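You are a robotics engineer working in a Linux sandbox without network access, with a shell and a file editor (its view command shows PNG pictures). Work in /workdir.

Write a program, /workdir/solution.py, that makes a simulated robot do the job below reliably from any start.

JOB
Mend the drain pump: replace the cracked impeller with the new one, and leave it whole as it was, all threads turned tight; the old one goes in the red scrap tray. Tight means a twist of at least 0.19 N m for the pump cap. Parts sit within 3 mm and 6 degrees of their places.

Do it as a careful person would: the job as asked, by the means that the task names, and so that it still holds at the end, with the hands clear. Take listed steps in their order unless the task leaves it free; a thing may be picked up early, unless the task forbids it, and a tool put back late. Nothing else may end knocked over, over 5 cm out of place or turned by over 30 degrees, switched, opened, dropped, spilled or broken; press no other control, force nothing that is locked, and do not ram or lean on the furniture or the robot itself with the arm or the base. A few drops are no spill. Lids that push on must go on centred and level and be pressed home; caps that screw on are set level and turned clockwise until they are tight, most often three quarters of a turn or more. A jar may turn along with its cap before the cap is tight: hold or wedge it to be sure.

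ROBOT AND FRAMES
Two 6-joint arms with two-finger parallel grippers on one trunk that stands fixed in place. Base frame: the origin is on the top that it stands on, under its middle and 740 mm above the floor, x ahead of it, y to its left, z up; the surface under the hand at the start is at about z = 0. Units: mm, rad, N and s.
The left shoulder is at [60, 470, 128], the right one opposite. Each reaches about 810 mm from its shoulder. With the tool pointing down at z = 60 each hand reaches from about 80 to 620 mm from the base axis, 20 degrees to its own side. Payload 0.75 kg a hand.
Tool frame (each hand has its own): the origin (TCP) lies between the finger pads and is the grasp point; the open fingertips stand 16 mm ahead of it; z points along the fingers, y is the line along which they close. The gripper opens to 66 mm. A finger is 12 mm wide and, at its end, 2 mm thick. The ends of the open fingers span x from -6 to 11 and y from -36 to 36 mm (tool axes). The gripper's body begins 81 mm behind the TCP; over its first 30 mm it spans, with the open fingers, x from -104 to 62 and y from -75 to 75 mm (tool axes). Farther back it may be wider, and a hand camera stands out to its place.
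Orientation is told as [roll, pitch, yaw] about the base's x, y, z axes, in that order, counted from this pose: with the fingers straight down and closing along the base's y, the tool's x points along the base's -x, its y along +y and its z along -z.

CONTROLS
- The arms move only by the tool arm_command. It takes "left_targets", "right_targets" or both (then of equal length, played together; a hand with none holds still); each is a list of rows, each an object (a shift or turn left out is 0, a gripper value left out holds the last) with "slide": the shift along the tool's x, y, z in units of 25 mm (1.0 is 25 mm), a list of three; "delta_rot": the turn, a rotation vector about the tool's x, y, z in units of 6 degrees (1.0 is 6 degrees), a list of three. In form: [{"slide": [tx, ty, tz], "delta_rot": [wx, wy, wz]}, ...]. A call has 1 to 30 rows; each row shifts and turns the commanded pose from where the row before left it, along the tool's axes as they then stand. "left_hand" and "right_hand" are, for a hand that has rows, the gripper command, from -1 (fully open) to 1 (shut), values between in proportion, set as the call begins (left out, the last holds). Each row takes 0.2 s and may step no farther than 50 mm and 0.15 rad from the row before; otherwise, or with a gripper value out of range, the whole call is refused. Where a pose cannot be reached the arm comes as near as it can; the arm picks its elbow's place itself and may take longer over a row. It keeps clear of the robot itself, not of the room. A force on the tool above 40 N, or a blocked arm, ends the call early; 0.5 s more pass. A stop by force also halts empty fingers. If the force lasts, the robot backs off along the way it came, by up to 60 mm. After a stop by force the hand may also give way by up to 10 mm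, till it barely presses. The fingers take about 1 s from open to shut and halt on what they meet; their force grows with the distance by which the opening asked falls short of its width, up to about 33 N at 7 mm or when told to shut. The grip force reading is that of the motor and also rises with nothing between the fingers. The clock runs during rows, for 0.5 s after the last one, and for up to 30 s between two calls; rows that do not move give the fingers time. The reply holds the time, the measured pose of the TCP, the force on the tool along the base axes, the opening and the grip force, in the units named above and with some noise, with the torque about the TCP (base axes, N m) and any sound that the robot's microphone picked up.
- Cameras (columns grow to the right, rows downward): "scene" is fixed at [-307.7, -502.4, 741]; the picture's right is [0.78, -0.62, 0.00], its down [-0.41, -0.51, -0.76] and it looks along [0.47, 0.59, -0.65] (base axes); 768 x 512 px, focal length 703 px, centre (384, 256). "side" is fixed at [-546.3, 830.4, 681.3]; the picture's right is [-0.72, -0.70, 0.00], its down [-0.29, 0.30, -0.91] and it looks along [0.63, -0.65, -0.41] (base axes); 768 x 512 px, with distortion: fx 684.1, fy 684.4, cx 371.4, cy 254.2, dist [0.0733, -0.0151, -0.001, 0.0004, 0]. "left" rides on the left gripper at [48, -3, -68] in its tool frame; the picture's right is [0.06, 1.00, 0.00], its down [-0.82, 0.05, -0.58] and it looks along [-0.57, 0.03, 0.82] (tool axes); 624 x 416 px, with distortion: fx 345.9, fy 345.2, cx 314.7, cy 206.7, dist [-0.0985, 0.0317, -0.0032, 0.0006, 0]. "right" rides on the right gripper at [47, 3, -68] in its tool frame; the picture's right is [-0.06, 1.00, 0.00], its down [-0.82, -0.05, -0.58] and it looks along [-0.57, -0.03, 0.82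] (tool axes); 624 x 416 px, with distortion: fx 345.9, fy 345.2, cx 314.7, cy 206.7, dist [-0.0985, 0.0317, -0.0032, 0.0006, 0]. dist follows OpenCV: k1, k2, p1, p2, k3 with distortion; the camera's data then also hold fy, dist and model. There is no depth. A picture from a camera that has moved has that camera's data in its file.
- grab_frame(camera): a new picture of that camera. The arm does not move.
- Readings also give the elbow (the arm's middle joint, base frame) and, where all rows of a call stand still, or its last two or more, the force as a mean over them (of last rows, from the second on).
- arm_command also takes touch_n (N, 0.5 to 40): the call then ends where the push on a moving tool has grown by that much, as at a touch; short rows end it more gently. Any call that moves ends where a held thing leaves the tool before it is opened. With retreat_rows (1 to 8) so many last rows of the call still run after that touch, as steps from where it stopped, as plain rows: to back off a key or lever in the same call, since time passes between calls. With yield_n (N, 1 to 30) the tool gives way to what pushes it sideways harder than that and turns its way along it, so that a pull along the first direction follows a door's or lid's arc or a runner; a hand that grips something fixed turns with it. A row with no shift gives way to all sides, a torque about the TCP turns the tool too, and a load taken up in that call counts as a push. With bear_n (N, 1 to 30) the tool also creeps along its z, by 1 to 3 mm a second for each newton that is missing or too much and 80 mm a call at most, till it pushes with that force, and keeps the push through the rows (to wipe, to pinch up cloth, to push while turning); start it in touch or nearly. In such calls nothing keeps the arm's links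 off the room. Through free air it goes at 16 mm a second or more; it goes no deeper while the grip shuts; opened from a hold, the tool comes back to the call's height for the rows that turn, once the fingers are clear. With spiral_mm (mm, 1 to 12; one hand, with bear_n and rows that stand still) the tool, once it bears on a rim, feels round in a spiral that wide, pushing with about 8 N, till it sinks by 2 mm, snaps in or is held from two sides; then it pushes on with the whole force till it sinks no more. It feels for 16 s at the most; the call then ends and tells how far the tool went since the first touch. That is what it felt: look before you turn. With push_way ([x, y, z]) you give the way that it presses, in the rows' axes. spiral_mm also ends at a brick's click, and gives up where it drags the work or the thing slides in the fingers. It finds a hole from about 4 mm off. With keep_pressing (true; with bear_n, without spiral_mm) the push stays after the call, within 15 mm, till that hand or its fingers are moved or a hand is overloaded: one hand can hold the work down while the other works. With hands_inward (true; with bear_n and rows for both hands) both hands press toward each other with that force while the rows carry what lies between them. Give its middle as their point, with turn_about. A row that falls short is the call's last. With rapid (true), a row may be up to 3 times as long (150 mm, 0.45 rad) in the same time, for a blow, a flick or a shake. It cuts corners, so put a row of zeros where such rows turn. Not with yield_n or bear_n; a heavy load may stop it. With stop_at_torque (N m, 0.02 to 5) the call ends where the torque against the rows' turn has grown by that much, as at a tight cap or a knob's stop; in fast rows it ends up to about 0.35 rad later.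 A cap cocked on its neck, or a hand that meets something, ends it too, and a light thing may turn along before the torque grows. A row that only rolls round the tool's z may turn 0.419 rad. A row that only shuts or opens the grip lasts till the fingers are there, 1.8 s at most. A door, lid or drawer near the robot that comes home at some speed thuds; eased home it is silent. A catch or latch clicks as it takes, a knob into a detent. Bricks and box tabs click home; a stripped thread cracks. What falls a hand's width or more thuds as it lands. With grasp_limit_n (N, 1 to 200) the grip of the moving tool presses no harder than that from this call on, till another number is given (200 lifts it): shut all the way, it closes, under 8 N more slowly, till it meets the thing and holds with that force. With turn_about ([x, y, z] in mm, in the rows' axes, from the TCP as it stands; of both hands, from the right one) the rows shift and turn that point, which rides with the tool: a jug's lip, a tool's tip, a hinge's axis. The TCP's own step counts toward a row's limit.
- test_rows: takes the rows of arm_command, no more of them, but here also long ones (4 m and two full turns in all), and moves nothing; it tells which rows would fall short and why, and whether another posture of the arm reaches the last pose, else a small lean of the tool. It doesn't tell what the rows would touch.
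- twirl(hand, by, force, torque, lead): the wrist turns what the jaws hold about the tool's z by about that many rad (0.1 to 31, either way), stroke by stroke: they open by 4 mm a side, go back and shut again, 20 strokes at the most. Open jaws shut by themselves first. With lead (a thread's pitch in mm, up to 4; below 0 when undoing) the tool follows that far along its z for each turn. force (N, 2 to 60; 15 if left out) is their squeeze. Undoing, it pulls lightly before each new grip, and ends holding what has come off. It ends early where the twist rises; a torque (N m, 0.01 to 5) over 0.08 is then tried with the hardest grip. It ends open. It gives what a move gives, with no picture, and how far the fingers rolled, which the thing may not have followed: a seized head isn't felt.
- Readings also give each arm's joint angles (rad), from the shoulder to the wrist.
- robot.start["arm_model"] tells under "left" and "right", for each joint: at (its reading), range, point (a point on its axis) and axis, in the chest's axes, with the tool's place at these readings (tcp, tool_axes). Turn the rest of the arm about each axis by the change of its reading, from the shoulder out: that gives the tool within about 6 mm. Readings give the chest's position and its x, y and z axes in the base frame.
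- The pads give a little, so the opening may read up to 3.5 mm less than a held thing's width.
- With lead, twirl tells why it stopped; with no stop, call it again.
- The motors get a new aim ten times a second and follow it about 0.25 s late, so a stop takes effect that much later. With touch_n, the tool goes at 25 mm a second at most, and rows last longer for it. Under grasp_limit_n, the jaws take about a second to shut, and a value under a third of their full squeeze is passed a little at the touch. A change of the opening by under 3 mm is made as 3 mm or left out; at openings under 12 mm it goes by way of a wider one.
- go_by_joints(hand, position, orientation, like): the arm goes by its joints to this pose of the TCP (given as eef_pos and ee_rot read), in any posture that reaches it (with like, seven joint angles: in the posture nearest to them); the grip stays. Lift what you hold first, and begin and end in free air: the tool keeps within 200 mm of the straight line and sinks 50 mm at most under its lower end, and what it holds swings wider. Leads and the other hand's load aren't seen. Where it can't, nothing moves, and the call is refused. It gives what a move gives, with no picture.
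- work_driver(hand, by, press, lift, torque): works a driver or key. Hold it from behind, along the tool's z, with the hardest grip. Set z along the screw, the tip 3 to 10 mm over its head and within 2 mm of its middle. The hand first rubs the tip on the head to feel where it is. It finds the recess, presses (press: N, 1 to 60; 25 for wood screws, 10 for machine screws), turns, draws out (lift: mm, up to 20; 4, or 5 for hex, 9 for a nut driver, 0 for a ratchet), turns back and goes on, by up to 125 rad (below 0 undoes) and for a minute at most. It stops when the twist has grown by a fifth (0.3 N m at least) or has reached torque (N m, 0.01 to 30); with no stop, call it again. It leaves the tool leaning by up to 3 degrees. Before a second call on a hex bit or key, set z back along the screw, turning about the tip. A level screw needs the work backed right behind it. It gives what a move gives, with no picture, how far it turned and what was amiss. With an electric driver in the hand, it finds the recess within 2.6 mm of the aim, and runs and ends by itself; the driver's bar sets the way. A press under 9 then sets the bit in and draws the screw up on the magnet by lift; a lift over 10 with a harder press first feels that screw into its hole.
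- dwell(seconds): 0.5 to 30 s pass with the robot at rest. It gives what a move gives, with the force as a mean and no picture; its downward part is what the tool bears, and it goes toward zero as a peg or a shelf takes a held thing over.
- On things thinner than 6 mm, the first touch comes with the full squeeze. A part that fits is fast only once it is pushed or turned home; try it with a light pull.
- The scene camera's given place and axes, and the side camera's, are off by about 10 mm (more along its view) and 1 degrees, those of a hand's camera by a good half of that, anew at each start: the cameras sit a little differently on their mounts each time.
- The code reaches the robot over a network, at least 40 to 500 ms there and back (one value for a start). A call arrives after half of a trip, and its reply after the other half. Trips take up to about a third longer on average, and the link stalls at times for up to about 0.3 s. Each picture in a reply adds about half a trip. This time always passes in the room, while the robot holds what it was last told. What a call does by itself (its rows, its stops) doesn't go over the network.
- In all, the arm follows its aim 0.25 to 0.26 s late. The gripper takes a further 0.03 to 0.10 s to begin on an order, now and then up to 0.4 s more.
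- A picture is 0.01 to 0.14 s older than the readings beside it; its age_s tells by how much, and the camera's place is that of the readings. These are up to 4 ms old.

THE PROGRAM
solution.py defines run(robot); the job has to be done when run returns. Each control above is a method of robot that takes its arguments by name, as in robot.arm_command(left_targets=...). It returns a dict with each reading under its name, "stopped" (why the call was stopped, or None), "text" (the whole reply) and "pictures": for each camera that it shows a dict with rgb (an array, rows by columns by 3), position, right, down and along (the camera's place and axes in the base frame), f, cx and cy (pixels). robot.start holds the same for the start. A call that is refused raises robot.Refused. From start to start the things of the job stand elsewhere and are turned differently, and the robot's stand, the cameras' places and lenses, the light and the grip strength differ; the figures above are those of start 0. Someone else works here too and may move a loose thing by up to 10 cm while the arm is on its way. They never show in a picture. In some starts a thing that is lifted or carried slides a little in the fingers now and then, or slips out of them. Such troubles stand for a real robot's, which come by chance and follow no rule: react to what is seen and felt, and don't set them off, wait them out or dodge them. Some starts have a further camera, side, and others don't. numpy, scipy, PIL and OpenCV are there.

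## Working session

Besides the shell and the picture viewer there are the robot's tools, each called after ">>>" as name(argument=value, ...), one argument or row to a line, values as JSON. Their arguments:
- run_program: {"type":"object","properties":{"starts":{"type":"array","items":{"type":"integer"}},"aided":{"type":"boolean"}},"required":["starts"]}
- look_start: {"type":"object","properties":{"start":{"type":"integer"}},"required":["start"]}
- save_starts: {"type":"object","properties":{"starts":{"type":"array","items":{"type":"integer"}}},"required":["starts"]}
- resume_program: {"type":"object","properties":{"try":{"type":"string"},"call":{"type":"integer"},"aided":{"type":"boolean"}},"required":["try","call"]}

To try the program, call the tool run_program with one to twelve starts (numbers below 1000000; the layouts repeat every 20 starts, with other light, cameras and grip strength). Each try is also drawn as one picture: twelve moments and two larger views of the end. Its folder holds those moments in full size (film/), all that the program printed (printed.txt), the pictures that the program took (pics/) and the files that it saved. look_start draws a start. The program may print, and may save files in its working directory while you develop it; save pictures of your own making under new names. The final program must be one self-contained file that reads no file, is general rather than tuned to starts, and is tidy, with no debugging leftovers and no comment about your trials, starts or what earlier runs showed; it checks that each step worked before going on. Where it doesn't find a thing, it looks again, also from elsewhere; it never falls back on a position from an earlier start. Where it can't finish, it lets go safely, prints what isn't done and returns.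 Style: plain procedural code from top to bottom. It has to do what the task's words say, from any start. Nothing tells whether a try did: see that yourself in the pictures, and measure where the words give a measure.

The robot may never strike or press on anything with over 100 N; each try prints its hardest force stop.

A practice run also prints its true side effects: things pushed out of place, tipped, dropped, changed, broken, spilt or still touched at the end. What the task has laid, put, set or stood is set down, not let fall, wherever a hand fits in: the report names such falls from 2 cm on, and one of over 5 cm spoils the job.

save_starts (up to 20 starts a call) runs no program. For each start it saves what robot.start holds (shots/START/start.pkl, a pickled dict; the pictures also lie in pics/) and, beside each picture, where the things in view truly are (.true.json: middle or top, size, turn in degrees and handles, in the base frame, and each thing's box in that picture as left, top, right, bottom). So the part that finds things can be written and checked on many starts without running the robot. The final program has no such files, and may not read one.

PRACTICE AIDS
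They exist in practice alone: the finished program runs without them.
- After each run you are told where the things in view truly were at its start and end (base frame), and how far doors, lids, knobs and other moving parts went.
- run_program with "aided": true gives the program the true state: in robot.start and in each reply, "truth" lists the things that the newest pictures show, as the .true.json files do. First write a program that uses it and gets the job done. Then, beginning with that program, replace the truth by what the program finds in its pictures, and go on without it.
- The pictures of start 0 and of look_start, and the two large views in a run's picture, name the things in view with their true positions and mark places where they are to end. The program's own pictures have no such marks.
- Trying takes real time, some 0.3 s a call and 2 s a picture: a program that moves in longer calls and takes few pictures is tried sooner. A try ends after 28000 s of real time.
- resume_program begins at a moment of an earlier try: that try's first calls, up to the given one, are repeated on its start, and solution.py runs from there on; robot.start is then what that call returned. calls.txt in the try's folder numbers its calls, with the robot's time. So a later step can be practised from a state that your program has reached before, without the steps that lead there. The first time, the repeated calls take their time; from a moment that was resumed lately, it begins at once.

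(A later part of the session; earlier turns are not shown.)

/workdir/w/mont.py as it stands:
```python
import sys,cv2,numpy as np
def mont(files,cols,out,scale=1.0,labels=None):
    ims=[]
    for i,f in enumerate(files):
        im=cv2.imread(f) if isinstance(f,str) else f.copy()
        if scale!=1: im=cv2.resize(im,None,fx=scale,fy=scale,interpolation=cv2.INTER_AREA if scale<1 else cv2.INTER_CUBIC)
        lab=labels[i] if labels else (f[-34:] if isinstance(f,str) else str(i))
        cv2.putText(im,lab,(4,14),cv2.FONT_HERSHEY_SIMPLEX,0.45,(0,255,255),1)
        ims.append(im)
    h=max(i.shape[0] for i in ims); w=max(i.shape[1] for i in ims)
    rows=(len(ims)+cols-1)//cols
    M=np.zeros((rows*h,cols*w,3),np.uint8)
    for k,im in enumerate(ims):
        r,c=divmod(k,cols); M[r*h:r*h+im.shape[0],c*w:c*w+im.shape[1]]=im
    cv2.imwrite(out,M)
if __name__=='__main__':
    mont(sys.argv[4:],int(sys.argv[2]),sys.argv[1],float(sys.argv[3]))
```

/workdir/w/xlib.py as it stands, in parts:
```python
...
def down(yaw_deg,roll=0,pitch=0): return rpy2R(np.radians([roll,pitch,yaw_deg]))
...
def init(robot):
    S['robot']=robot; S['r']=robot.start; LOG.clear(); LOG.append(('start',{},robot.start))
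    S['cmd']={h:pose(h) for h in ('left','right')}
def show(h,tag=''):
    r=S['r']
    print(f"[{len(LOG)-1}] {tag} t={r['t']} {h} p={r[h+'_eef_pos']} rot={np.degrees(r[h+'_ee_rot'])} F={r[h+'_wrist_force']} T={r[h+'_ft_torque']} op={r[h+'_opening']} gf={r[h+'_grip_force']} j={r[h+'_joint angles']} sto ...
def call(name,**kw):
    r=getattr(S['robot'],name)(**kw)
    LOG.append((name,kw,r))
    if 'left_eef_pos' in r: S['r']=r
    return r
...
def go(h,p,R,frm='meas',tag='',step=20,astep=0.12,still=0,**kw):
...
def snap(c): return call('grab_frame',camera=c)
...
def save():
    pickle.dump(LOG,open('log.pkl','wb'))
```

View /workdir/w/m1.png

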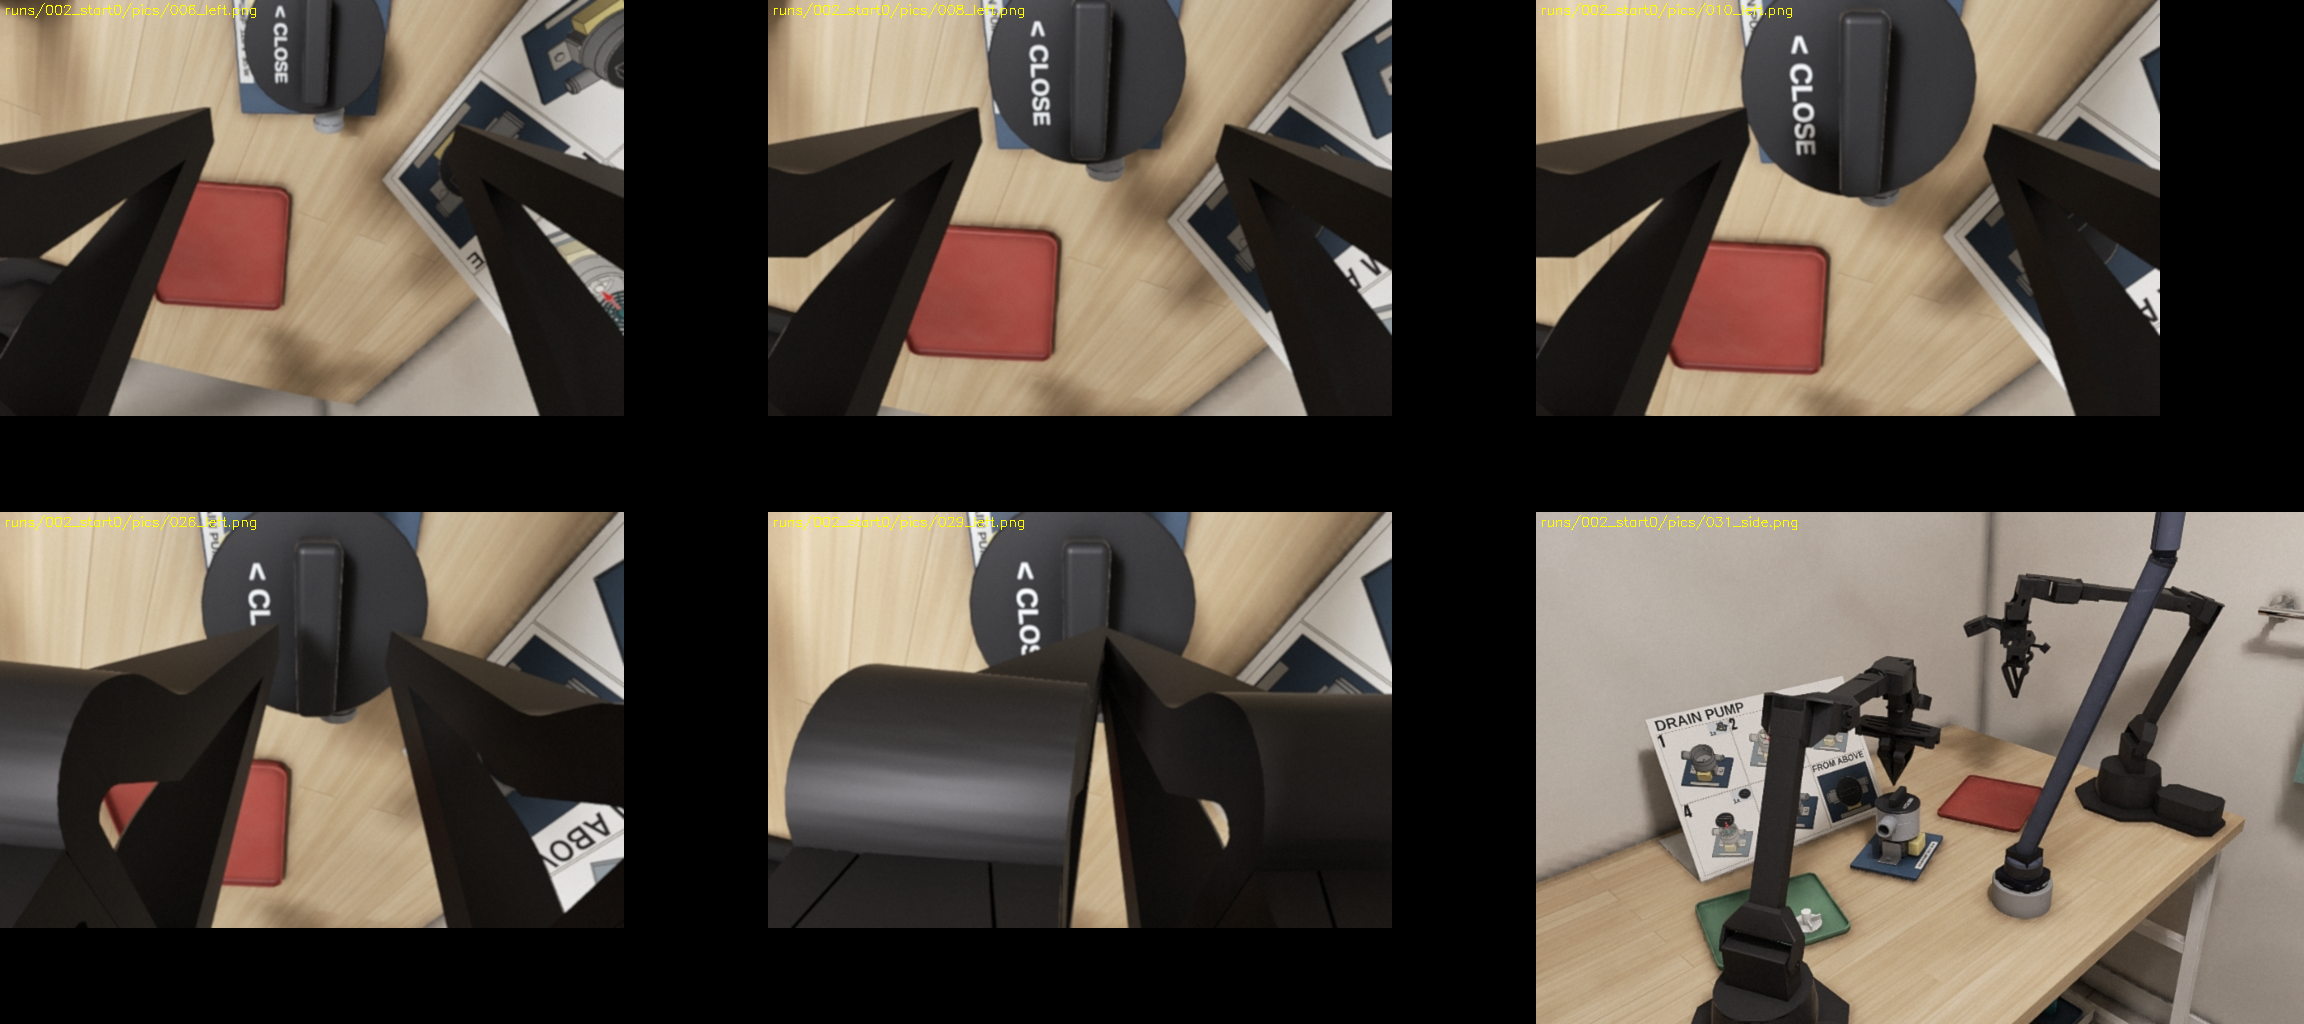

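```bash
cd /workdir; cat > w/e2.py <<'E'
def run(robot):
    init(robot)
    try:
        h='left'
        r=go('right',[250,-300,260],down(30),tag='park',frm='cmd')
        r=go(h,[255,39,260],down(-66),tag='above',frm='cmd')
        go(h,[255,39,200],down(-66),tag='lower',frm='cmd')
        for k in range(3):
            r=call('arm_command',left_targets=[{}]); show(h,'still')
        r=call('arm_command',left_targets=[{}]*10); show(h,'still10')
        r=call('dwell',seconds=5); show(h,'dwell')
        r=call('test_rows',left_targets=[{'slide':[0,0,1]}]); print(r)
        go(h,[255,39,165],down(-66),tag='lower',frm='cmd')
        r=call('arm_command',left_targets=[{}]*10); show(h,'still10')
        go(h,[255,39,200],down(-66),tag='up slow',frm='cmd',step=3)
        go(h,[255,39,165],down(-66),tag='down slow',frm='cmd',step=3)
        go(h,[255,39,200],down(-66),tag='up fast',frm='cmd')
        go(h,[255,39,165],down(-66),tag='down fast',frm='cmd')
        for p in ([265,39,165],[245,39,165],[255,39,165],[255,49,165],[255,29,165],[255,39,165],[257,39,165],[255,39,165],[255,41,165],[255,39,165],[255,39,167],[255,39,165]):
            go(h,p,down(-66),tag=str(p),frm='cmd',step=3)
        for y in (-6,54,-66,-126,-186,-66):
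            go(h,[255,39,165],down(y),tag=str(y),frm='cmd'); snap('left')
        go(h,[230,100,250],down(-66),tag='back',frm='cmd'); snap('left')
        go(h,[230,100,250],down(-66,0,0)@Rot.from_euler('y',20,degrees=True).as_matrix(),tag='back tilt',frm='cmd'); snap('left')
        go(h,[255,39,250],down(-66,0,0)@Rot.from_euler('y',30,degrees=True).as_matrix(),tag='tilt',frm='cmd'); snap('left')
        go(h,[300,160,200],down(0,0,-25),tag='leaflet',frm='cmd'); snap('left')
        go(h,[300,60,200],down(0,0,-25),tag='leaflet',frm='cmd'); snap('left')
        go(h,[204,296,200],down(-63),tag='imp',frm='cmd')
        go(h,[204,296,90],down(-63),tag='imp',frm='cmd'); snap('left')
        go(h,[204,296,60],down(-63),tag='imp',frm='cmd'); snap('left')
    finally:
        save()
E
cat w/xlib.py w/e2.py > solution.py
```

```text
(no output)
```

>>> run_program(
  starts=[0],
  aided=true,
)

```text
start 0: the program ran to its end; ended at 79 s after 54 calls; force stops 0; side effects: pump tray is still touched; picture: runs/003_start0/film.png
truly, at the start (base frame, mm): drain pump middle [255.0, 39.0, 54.0], turned -66.0 degrees; new impeller middle [204.0, 296.0, 17.0], turned -108.0 degrees; pump cap middle [255.0, 39.0, 115.0], turned -66.0 degrees; pump scrap top [258.0, -250.0, 4.0], turned -70.0 degrees; pump leaflet middle [509.0, 132.0, 133.0], turned -95.0 degrees; red scrap tray middle [258.0, -250.0, 6.0], turned -70.0 degrees; green spares tray middle [258.0, 325.0, 6.0], turned -108.0 degrees
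truly, at the end (base frame, mm): drain pump middle [255.0, 39.0, 54.0], turned -66.0 degrees; new impeller middle [204.0, 296.0, 17.0], turned -108.0 degrees; pump cap middle [255.0, 39.0, 115.0], turned -66.0 degrees; pump scrap top [258.0, -250.0, 4.0], turned -70.0 degrees; green spares tray middle [258.0, 325.0, 6.0], turned -108.0 degrees; red scrap tray middle [258.0, -250.0, 6.0], turned -70.0 degrees; pump leaflet middle [509.0, 132.0, 133.0], turned -95.0 degrees; blue tape gun middle [61.0, 744.0, 29.0], turned 10.0 degrees
=66.1 gf=0.1 j=[1.147, 0.417, 0.0, 1.218, -0.003, 1.524, -1.052] stop=None pics=[]
[36] -186 err=[ 0.   0.4 -5.1] [ 0.71  0.16 -0.11] t=58.7 left p=[255.0, 39.4, 159.9] rot=[ -0.69  -0.23 173.89] F=[1.5, -0.8, -0.5] T=[0.2, -0.01, 0.0] op=66.1 gf=0.0 j=[1.147, 0.415, 0.0, 1.218, -0.003, 1.52, -2.101] stop=None pics=[]
[38] -66 err=[ 0.4  0.8 -4.5] [ 0.74  0.01 -0.52] t=63.2 left p=[255.4, 39.8, 160.5] rot=[  0.29   0.69 -66.52] F=[2.2, -2.1, 0.1] T=[0.11, 0.06, 0.0] op=66.1 gf=0.0 j=[1.147, 0.415, 0.0, 1.216, -0.005, 1.522, -0.014] stop=None pics=[]
[40] back err=[ 0.8 -3.  -5.6] [ 0.46 -0.05 -0.23] t=65.2 left p=[230.8, 97.0, 244.4] rot=[  0.23   0.4  -66.23] F=[3.6, -8.3, 1.0] T=[-0.13, -0.14, -0.01] op=66.1 gf=0.1 j=[1.143, 0.183, 0.0, 1.279, -0.003, 1.686, -0.012] stop=None pics=[]
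[42] back tilt err=[-1.   1.4  1.1] [-0.18 -0.31 -0.08] t=66.6 left p=[229.0, 101.4, 251.1] rot=[  0.23  19.71 -66.  ] F=[-4.5, 8.8, -5.5] T=[-0.12, 0.0, -0.04] op=66.1 gf=0.0 j=[1.143, 0.433, 0.0, 0.925, -0.007, 2.129, -0.012] stop=None pics=[]
[44] tilt err=[-22.   53.2  -0.9] [-7.85 -3.73  0.01] t=67.6 left p=[233.0, 92.2, 249.1] rot=[  0.23  21.31 -65.89] F=[-4.2, 11.0, -5.4] T=[-0.17, -0.02, 0.01] op=66.1 gf=0.0 j=[1.143, 0.506, 0.0, 0.819, -0.007, 2.192, -0.012] stop=None pics=[]
[46] leaflet err=[-18.4  44.4 -16.1] [-7.79 -3.29  0.06] t=71.0 left p=[281.6, 204.4, 183.9] rot=[ -8.82 -28.02   4.01] F=[3.1, -5.9, 1.6] T=[0.1, 0.07, 0.09] op=66.1 gf=0.1 j=[1.087, -0.253, 0.0, 2.077, -0.443, 1.007, 1.299] stop=None pics=[]
[48] leaflet err=[-19.4  49.1  -1.9] [-7.92 -3.62 -0.21] t=72.7 left p=[280.6, 109.1, 198.1] rot=[ -9.   -28.36   3.84] F=[-1.7, 5.7, -2.0] T=[-0.18, 0.04, -0.09] op=66.1 gf=0.1 j=[1.215, 0.014, 0.0, 1.744, -0.468, 1.115, 1.393] stop=None pics=[]
[50] imp err=[-15.4  41.6 -37.4] [-8.48 -4.05 -0.22] t=76.2 left p=[188.6, 337.6, 162.6] rot=[ -0.23  -9.4  -63.2 ] F=[2.4, -3.2, 1.1] T=[-0.06, -0.18, 0.0] op=66.1 gf=0.1 j=[0.733, -0.684, 0.0, 2.382, 0.065, 1.293, -0.384] stop=None pics=[]
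[51] imp err=[ -7.4  26.6 -33.7] [-8.55 -4.16 -0.04] t=78.0 left p=[196.6, 322.6, 56.3] rot=[ -0.17  -9.51 -63.03] F=[0.6, -0.3, 3.6] T=[0.15, 0.1, -0.01] op=66.1 gf=0.1 j=[0.766, -0.449, 0.0, 2.625, 0.08, 0.812, -0.386] stop=None pics=[]
[53] imp err=[ -5.7  22.5 -33.6] [-8.61 -4.06 -0.05] t=79.2 left p=[198.3, 318.5, 26.4] rot=[ -0.29  -9.51 -63.03] F=[0.8, -0.6, 3.7] T=[0.13, 0.07, -0.03] op=66.1 gf=0.1 j=[0.775, -0.337, 0.0, 2.67, 0.094, 0.654, -0.396] stop=None pics=[]
```

```bash
cd /workdir; d=$(ls -d runs/*|tail -1); cut -c1-230 $d/printed.txt; python3 w/mont.py w/m1.png 4 0.8 $(ls $d/pics/*_left.png | tail -n +2)
```

```text
[1] park err=[0.8 0.7 0.1] [ 0.55 -0.15 -0.38] t=2.9 right p=[250.8, -299.3, 260.1] rot=[ 0.4  -0.4  29.62] F=[3.4, 3.6, 3.3] T=[0.11, -0.17, -0.01] op=66.1 gf=0.0 j=[0.724, -0.34, 0.0, 1.815, 0.007, 1.66, 0.208] stop=None pics=[]
[2] above err=[0.1 1.2 0.6] [ 0.07 -0.16  0.34] t=5.5 left p=[255.1, 40.2, 260.6] rot=[  0.17   0.   -65.66] F=[-5.4, 10.5, -5.7] T=[-0.14, -0.09, -0.02] op=66.1 gf=0.0 j=[1.147, 0.457, 0.0, 0.812, -0.003, 1.874, -0.002] stop=None
[3] lower err=[ 1.  -1.5 -8. ] [ 1.19  0.28 -0.01] t=6.7 left p=[256.0, 37.5, 192.0] rot=[  0.23   1.2  -66.  ] F=[5.2, -11.9, 3.0] T=[0.13, 0.03, 0.01] op=66.1 gf=0.1 j=[1.147, 0.433, 0.0, 1.084, -0.003, 1.648, -0.005] stop=None 
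[4] still t=7.5 left p=[255.9, 37.6, 192.0] rot=[  0.23   1.2  -66.  ] F=[6.2, -11.5, 4.2] T=[0.18, 0.06, 0.02] op=66.1 gf=0.0 j=[1.147, 0.431, 0.0, 1.087, -0.003, 1.646, -0.005] stop=None pics=[]
[5] still t=8.3 left p=[255.9, 37.7, 192.1] rot=[  0.23   1.2  -66.  ] F=[5.4, -11.7, 2.7] T=[0.17, 0.07, 0.0] op=66.1 gf=0.0 j=[1.147, 0.429, 0.0, 1.087, -0.003, 1.646, -0.005] stop=None pics=[]
[6] still t=9.1 left p=[255.8, 37.8, 192.2] rot=[  0.23   1.2  -66.  ] F=[4.4, -11.0, 2.6] T=[0.15, 0.03, 0.01] op=66.1 gf=0.0 j=[1.147, 0.429, 0.0, 1.087, -0.003, 1.646, -0.005] stop=None pics=[]
[7] still10 t=11.9 left p=[255.8, 38.0, 192.5] rot=[  0.23   1.09 -66.  ] F=[4.6, -9.4, 1.9] T=[0.12, 0.05, 0.01] op=66.1 gf=0.1 j=[1.147, 0.428, 0.0, 1.089, -0.003, 1.646, -0.005] stop=None pics=[]
[8] dwell t=17.5 left p=[255.4, 38.3, 193.2] rot=[  0.17   0.97 -66.  ] F=[4.0, -8.3, 1.2] T=[0.16, 0.02, 0.02] op=66.1 gf=0.0 j=[1.147, 0.426, 0.0, 1.091, -0.003, 1.644, -0.007] stop=None pics=[]
{'stopped': None, 'text': 'every row is in reach', 'every row is in reach': '', 'truth': [{'name': 'drain pump', 'centre': [255.0, 39.0, 54.0], 'size': [160.0, 130.0, 108.0], 'yaw': -66.0, 'tilt': 0, 'foot_top_z': [0.0, 108.0]}, {
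[10] lower err=[ 0.4 -0.6 -6. ] [ 0.96  0.24 -0.12] t=18.6 left p=[255.4, 38.4, 159.0] rot=[  0.17   0.97 -66.12] F=[4.7, -10.3, 1.9] T=[0.16, 0.03, -0.02] op=66.1 gf=0.1 j=[1.147, 0.426, 0.0, 1.204, -0.003, 1.531, -0.007] stop=No
[11] still10 t=21.2 left p=[255.3, 38.7, 158.5] rot=[  0.17   0.97 -66.12] F=[3.8, -9.4, 1.8] T=[0.18, 0.06, -0.01] op=66.1 gf=0.1 j=[1.147, 0.424, 0.0, 1.208, -0.003, 1.527, -0.007] stop=None pics=[]
[12] up slow err=[ 0.2  0.2 -9.5] [ 1.06  0.29 -0.01] t=24.3 left p=[255.2, 39.2, 190.5] rot=[  0.17   1.09 -66.  ] F=[-1.2, 1.0, -3.3] T=[-0.14, -0.08, 0.02] op=66.1 gf=0.1 j=[1.147, 0.422, 0.0, 1.105, -0.003, 1.635, -0.007] stop
[13] down slow err=[ 1.  -1.4 -3.3] [ 0.62  0.02 -0.01] t=27.3 left p=[256.0, 37.6, 161.7] rot=[  0.23   0.57 -66.  ] F=[3.1, -8.2, 1.5] T=[0.18, 0.07, 0.0] op=66.1 gf=0.0 j=[1.147, 0.422, 0.0, 1.203, -0.003, 1.529, -0.007] stop=N
[14] up fast err=[ 0.2  0.4 -8.9] [ 1.09  0.23 -0.01] t=28.3 left p=[255.2, 39.4, 191.1] rot=[  0.23   1.09 -66.  ] F=[-0.1, 0.8, -4.1] T=[-0.12, -0.09, 0.04] op=66.1 gf=0.3 j=[1.147, 0.421, 0.0, 1.107, -0.003, 1.635, -0.007] stop
[15] down fast err=[ 0.8 -1.  -2.9] [ 0.72  0.07 -0.12] t=29.4 left p=[255.8, 38.0, 162.1] rot=[  0.23   0.69 -66.12] F=[4.1, -8.9, 2.3] T=[0.16, 0.04, -0.02] op=66.1 gf=0.1 j=[1.147, 0.421, 0.0, 1.201, -0.003, 1.532, -0.007] stop
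[16] [265, 39, 165] err=[-0.5  1.2 -0.7] [ 0.23 -0.09 -0.  ] t=30.8 left p=[264.5, 40.2, 164.3] rot=[  0.17   0.17 -66.  ] F=[-4.4, 7.6, -3.7] T=[-0.22, -0.1, 0.0] op=66.1 gf=0.0 j=[1.127, 0.421, 0.0, 1.194, -0.003, 1.531, -0.024]
[17] [245, 39, 165] err=[ 3.  -0.8 -8.2] [ 1.17  0.33 -0.01] t=32.8 left p=[248.0, 38.2, 156.8] rot=[  0.17   1.2  -66.  ] F=[5.2, -10.9, 1.1] T=[0.18, 0.09, -0.02] op=66.1 gf=0.0 j=[1.162, 0.417, 0.0, 1.227, -0.003, 1.52, 0.009] 
[18] [255, 39, 165] err=[-1.1  0.6 -5.5] [ 0.8   0.17 -0.01] t=34.2 left p=[253.9, 39.6, 159.5] rot=[  0.17   0.8  -66.  ] F=[-2.0, 3.6, -2.9] T=[-0.17, -0.1, -0.02] op=66.1 gf=0.0 j=[1.148, 0.415, 0.0, 1.218, -0.003, 1.522, -0.00
[19] [255, 49, 165] err=[ 0.8 -1.5 -8.6] [ 1.02  0.39 -0.01] t=35.6 left p=[255.8, 47.5, 156.4] rot=[  0.06   1.09 -66.  ] F=[5.2, -10.9, 2.3] T=[0.18, 0.06, 0.04] op=66.1 gf=0.2 j=[1.138, 0.396, 0.0, 1.26, -0.003, 1.506, -0.016] 
[20] [255, 29, 165] err=[0.4 2.2 0.7] [ 0.09 -0.21 -0.  ] t=37.6 left p=[255.4, 31.2, 165.7] rot=[  0.23   0.   -66.  ] F=[-4.0, 8.9, -3.5] T=[-0.16, -0.1, -0.01] op=66.1 gf=0.0 j=[1.154, 0.436, 0.0, 1.166, -0.003, 1.539, 0.0] sto
[21] [255, 39, 165] err=[-0.7 -0.6 -8.3] [ 1.17  0.33 -0.01] t=39.1 left p=[254.3, 38.4, 156.7] rot=[  0.17   1.2  -66.  ] F=[5.0, -11.3, 1.9] T=[0.17, 0.06, -0.01] op=66.1 gf=0.0 j=[1.148, 0.426, 0.0, 1.213, -0.003, 1.525, -0.003
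[22] [257, 39, 165] err=[-1.5  0.1 -8. ] [ 1.15  0.38 -0.01] t=39.9 left p=[255.5, 39.1, 157.0] rot=[  0.11   1.2  -66.  ] F=[3.5, -7.8, 0.4] T=[0.07, 0.05, -0.04] op=66.1 gf=0.2 j=[1.147, 0.424, 0.0, 1.213, -0.003, 1.524, -0.007]
[23] [255, 39, 165] err=[ 0.4  0.4 -7.9] [ 1.15  0.38 -0.01] t=40.7 left p=[255.4, 39.4, 157.1] rot=[  0.11   1.2  -66.  ] F=[5.4, -11.2, 1.1] T=[0.14, 0.1, 0.01] op=66.1 gf=0.1 j=[1.147, 0.424, 0.0, 1.215, -0.003, 1.524, -0.007] 
[24] [255, 41, 165] err=[-0.2 -0.6 -8. ] [ 1.15  0.38 -0.01] t=41.5 left p=[254.8, 40.4, 157.0] rot=[  0.11   1.2  -66.  ] F=[5.1, -11.7, 1.1] T=[0.18, 0.04, 0.0] op=66.1 gf=0.2 j=[1.147, 0.421, 0.0, 1.22, -0.003, 1.522, -0.007] s
[25] [255, 39, 165] err=[-0.2  1.4 -7.9] [ 1.15  0.38 -0.01] t=42.4 left p=[254.8, 40.4, 157.1] rot=[  0.11   1.2  -66.  ] F=[0.5, -1.5, -2.8] T=[-0.06, -0.03, 0.02] op=66.1 gf=0.0 j=[1.147, 0.421, 0.0, 1.22, -0.003, 1.522, -0.007
[26] [255, 39, 167] err=[ 0.   1.5 -8.3] [ 1.15  0.38 -0.01] t=43.2 left p=[255.0, 40.5, 158.7] rot=[  0.11   1.2  -66.  ] F=[-1.5, 1.2, -4.2] T=[-0.17, -0.09, -0.02] op=66.1 gf=0.0 j=[1.147, 0.419, 0.0, 1.216, -0.003, 1.527, -0.0
[27] [255, 39, 165] err=[ 0.2  1.1 -6. ] [ 0.94  0.29 -0.01] t=44.0 left p=[255.2, 40.1, 159.0] rot=[  0.11   0.97 -66.  ] F=[2.4, -3.9, 0.7] T=[0.19, 0.06, -0.01] op=66.1 gf=0.2 j=[1.147, 0.419, 0.0, 1.215, -0.003, 1.525, -0.007]
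[28] -6 err=[ 0.2  0.9 -5.8] [ 1.    0.18 -0.3 ] t=46.4 left p=[255.2, 39.9, 159.2] rot=[ 0.97  0.29 -6.3 ] F=[-0.3, 0.6, -2.9] T=[-0.22, -0.01, 0.01] op=66.1 gf=0.0 j=[1.147, 0.419, 0.0, 1.215, -0.003, 1.525, 1.035] stop=None pic
[30] 54 err=[ 0.2  0.2 -5.4] [ 0.75  0.16 -0.31] t=49.0 left p=[255.2, 39.2, 159.6] rot=[ 0.57 -0.52 53.69] F=[1.7, -4.1, -0.8] T=[0.07, -0.05, 0.0] op=66.1 gf=0.2 j=[1.147, 0.417, 0.0, 1.215, -0.002, 1.522, 2.084] stop=None pics=
[32] -66 err=[ 0.2  0.3 -4.9] [0.77 0.09 0.17] t=53.5 left p=[255.2, 39.3, 160.1] rot=[  0.23   0.74 -65.83] F=[2.2, -3.5, -0.1] T=[0.07, -0.04, 0.0] op=66.1 gf=0.1 j=[1.147, 0.417, 0.0, 1.215, -0.003, 1.522, -0.002] stop=None pic
[34] -126 err=[-0.2  1.2 -5.4] [0.91 0.19 0.01] t=56.1 left p=[254.8, 40.2, 159.6] rot=[  -0.69    0.63 -125.99] F=[-1.4, 2.0, -2.4] T=[-0.15, -0.15, -0.03] op=66.1 gf=0.1 j=[1.147, 0.417, 0.0, 1.218, -0.003, 1.524, -1.052] stop=N
[36] -186 err=[ 0.   0.4 -5.1] [ 0.71  0.16 -0.11] t=58.7 left p=[255.0, 39.4, 159.9] rot=[ -0.69  -0.23 173.89] F=[1.5, -0.8, -0.5] T=[0.2, -0.01, 0.0] op=66.1 gf=0.0 j=[1.147, 0.415, 0.0, 1.218, -0.003, 1.52, -2.101] stop=None p
[38] -66 err=[ 0.4  0.8 -4.5] [ 0.74  0.01 -0.52] t=63.2 left p=[255.4, 39.8, 160.5] rot=[  0.29   0.69 -66.52] F=[2.2, -2.1, 0.1] T=[0.11, 0.06, 0.0] op=66.1 gf=0.0 j=[1.147, 0.415, 0.0, 1.216, -0.005, 1.522, -0.014] stop=None pi
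[40] back err=[ 0.8 -3.  -5.6] [ 0.46 -0.05 -0.23] t=65.2 left p=[230.8, 97.0, 244.4] rot=[  0.23   0.4  -66.23] F=[3.6, -8.3, 1.0] T=[-0.13, -0.14, -0.01] op=66.1 gf=0.1 j=[1.143, 0.183, 0.0, 1.279, -0.003, 1.686, -0.012] stop=No
[42] back tilt err=[-1.   1.4  1.1] [-0.18 -0.31 -0.08] t=66.6 left p=[229.0, 101.4, 251.1] rot=[  0.23  19.71 -66.  ] F=[-4.5, 8.8, -5.5] T=[-0.12, 0.0, -0.04] op=66.1 gf=0.0 j=[1.143, 0.433, 0.0, 0.925, -0.007, 2.129, -0.012] st
[44] tilt err=[-22.   53.2  -0.9] [-7.85 -3.73  0.01] t=67.6 left p=[233.0, 92.2, 249.1] rot=[  0.23  21.31 -65.89] F=[-4.2, 11.0, -5.4] T=[-0.17, -0.02, 0.01] op=66.1 gf=0.0 j=[1.143, 0.506, 0.0, 0.819, -0.007, 2.192, -0.012] sto
[46] leaflet err=[-18.4  44.4 -16.1] [-7.79 -3.29  0.06] t=71.0 left p=[281.6, 204.4, 183.9] rot=[ -8.82 -28.02   4.01] F=[3.1, -5.9, 1.6] T=[0.1, 0.07, 0.09] op=66.1 gf=0.1 j=[1.087, -0.253, 0.0, 2.077, -0.443, 1.007, 1.299] stop
[48] leaflet err=[-19.4  49.1  -1.9] [-7.92 -3.62 -0.21] t=72.7 left p=[280.6, 109.1, 198.1] rot=[ -9.   -28.36   3.84] F=[-1.7, 5.7, -2.0] T=[-0.18, 0.04, -0.09] op=66.1 gf=0.1 j=[1.215, 0.014, 0.0, 1.744, -0.468, 1.115, 1.393] s
[50] imp err=[-15.4  41.6 -37.4] [-8.48 -4.05 -0.22] t=76.2 left p=[188.6, 337.6, 162.6] rot=[ -0.23  -9.4  -63.2 ] F=[2.4, -3.2, 1.1] T=[-0.06, -0.18, 0.0] op=66.1 gf=0.1 j=[0.733, -0.684, 0.0, 2.382, 0.065, 1.293, -0.384] stop=N
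[51] imp err=[ -7.4  26.6 -33.7] [-8.55 -4.16 -0.04] t=78.0 left p=[196.6, 322.6, 56.3] rot=[ -0.17  -9.51 -63.03] F=[0.6, -0.3, 3.6] T=[0.15, 0.1, -0.01] op=66.1 gf=0.1 j=[0.766, -0.449, 0.0, 2.625, 0.08, 0.812, -0.386] stop=None
[53] imp err=[ -5.7  22.5 -33.6] [-8.61 -4.06 -0.05] t=79.2 left p=[198.3, 318.5, 26.4] rot=[ -0.29  -9.51 -63.03] F=[0.8, -0.6, 3.7] T=[0.13, 0.07, -0.03] op=66.1 gf=0.1 j=[0.775, -0.337, 0.0, 2.67, 0.094, 0.654, -0.396] stop=Non
```

View /workdir/w/m1.png

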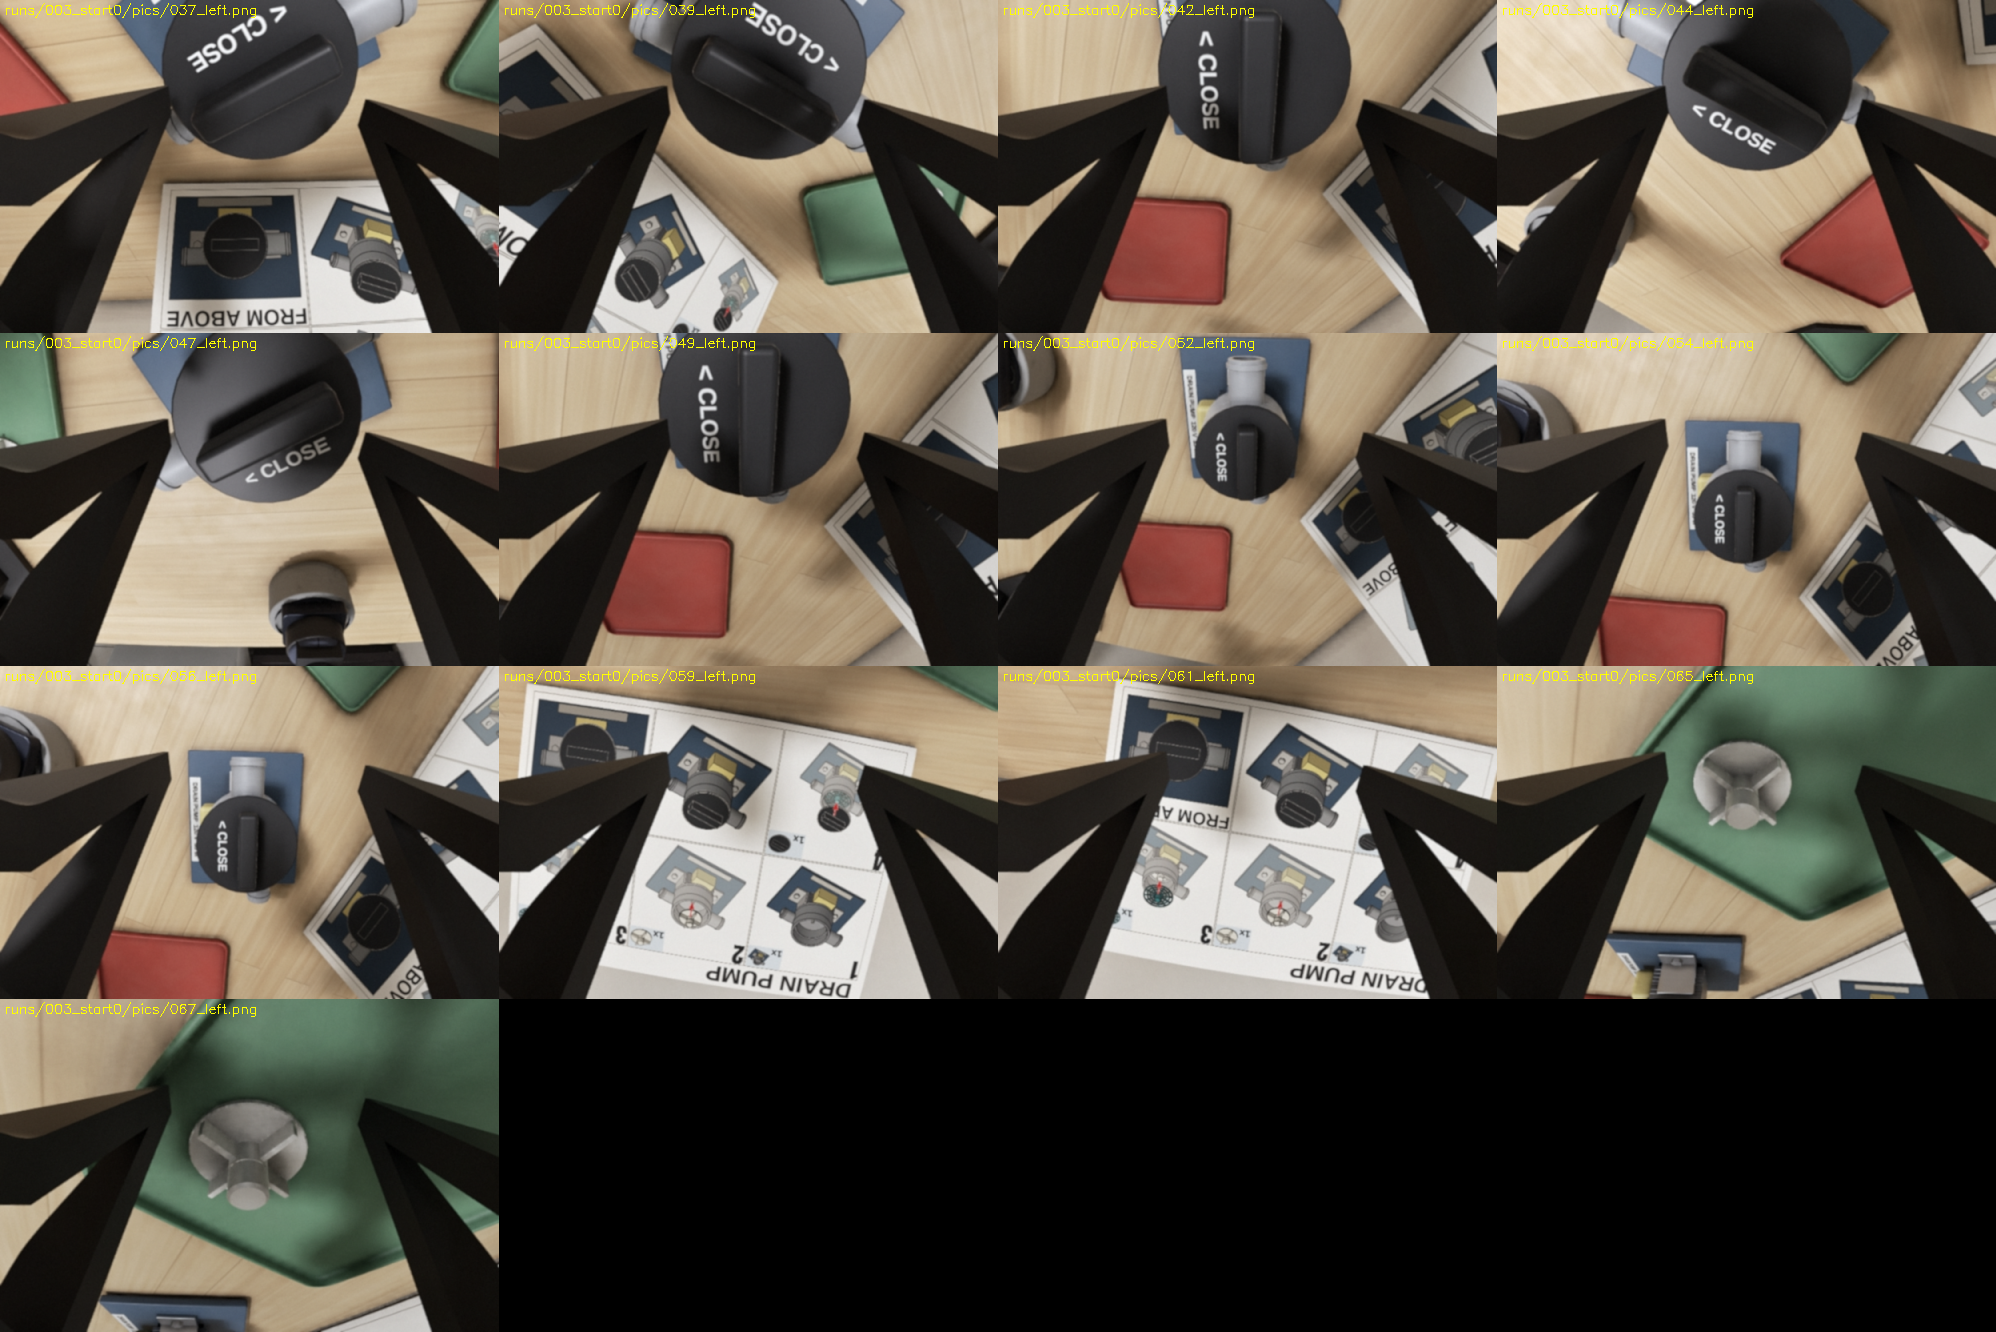

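```bash
cd /workdir; python3 - <<'E'
import pickle,cv2,sys
sys.path.insert(0,'w')
from mont import mont
L=pickle.load(open('runs/003_start0/log.pkl','rb'))
print(L[44][2]['text'])
d='runs/003_start0/pics/'
def crop(f,x0,y0,x1,y1,s):
    im=cv2.imread(f)[y0:y1,x0:x1]; return cv2.resize(im,None,fx=s,fy=s,interpolation=cv2.INTER_CUBIC)
mont([crop(d+'052_left.png',190,0,490,230,3),crop(d+'054_left.png',190,85,490,315,3),crop(d+'067_left.png',190,90,490,320,3),cv2.flip(crop(d+'061_left.png',140,170,440,400,3),-1)],2,'w/m1.png')
E
```

```text
t: 67.6
left_eef_pos: [233.0, 92.2, 249.1]
left_ee_rot: [0.004, 0.372, -1.15]
left_wrist_force: [-4.2, 11.0, -5.4]
left_ft_torque: [-0.17, -0.02, 0.01]
left_opening: 66.1
left_grip_force: 0.0
left_joint angles: [1.143, 0.506, 0.0, 0.819, -0.007, 2.192, -0.012]
left_elbow: [142.1, 290.0, 361.9]
left hand out of reach, approached as far as the arm can: row 1 (row 1: joint 5 at its end (1 is at the shoulder); short by 7.0 mm and 0.017 rad)
right_eef_pos: [248.7, -301.5, 259.9]
right_ee_rot: [0.007, -0.002, 0.52]
right_wrist_force: [0.2, 0.6, -0.3]
right_ft_torque: [-0.02, 0.0, -0.01]
right_opening: 66.1
right_grip_force: 0.0
right_joint angles: [0.724, -0.347, 0.0, 1.82, 0.007, 1.665, 0.204]
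right_elbow: [25.1, -501.0, 430.0]
left joints allow a turn about the tool's z of: [2.967, -2.967]
chest position: [0.2, 0.2, 127.9]
chest axes: [[1.0, 0.0, 0.0], [0.0, 1.0, 0.0], [0.0, 0.0, 1.0]]
```

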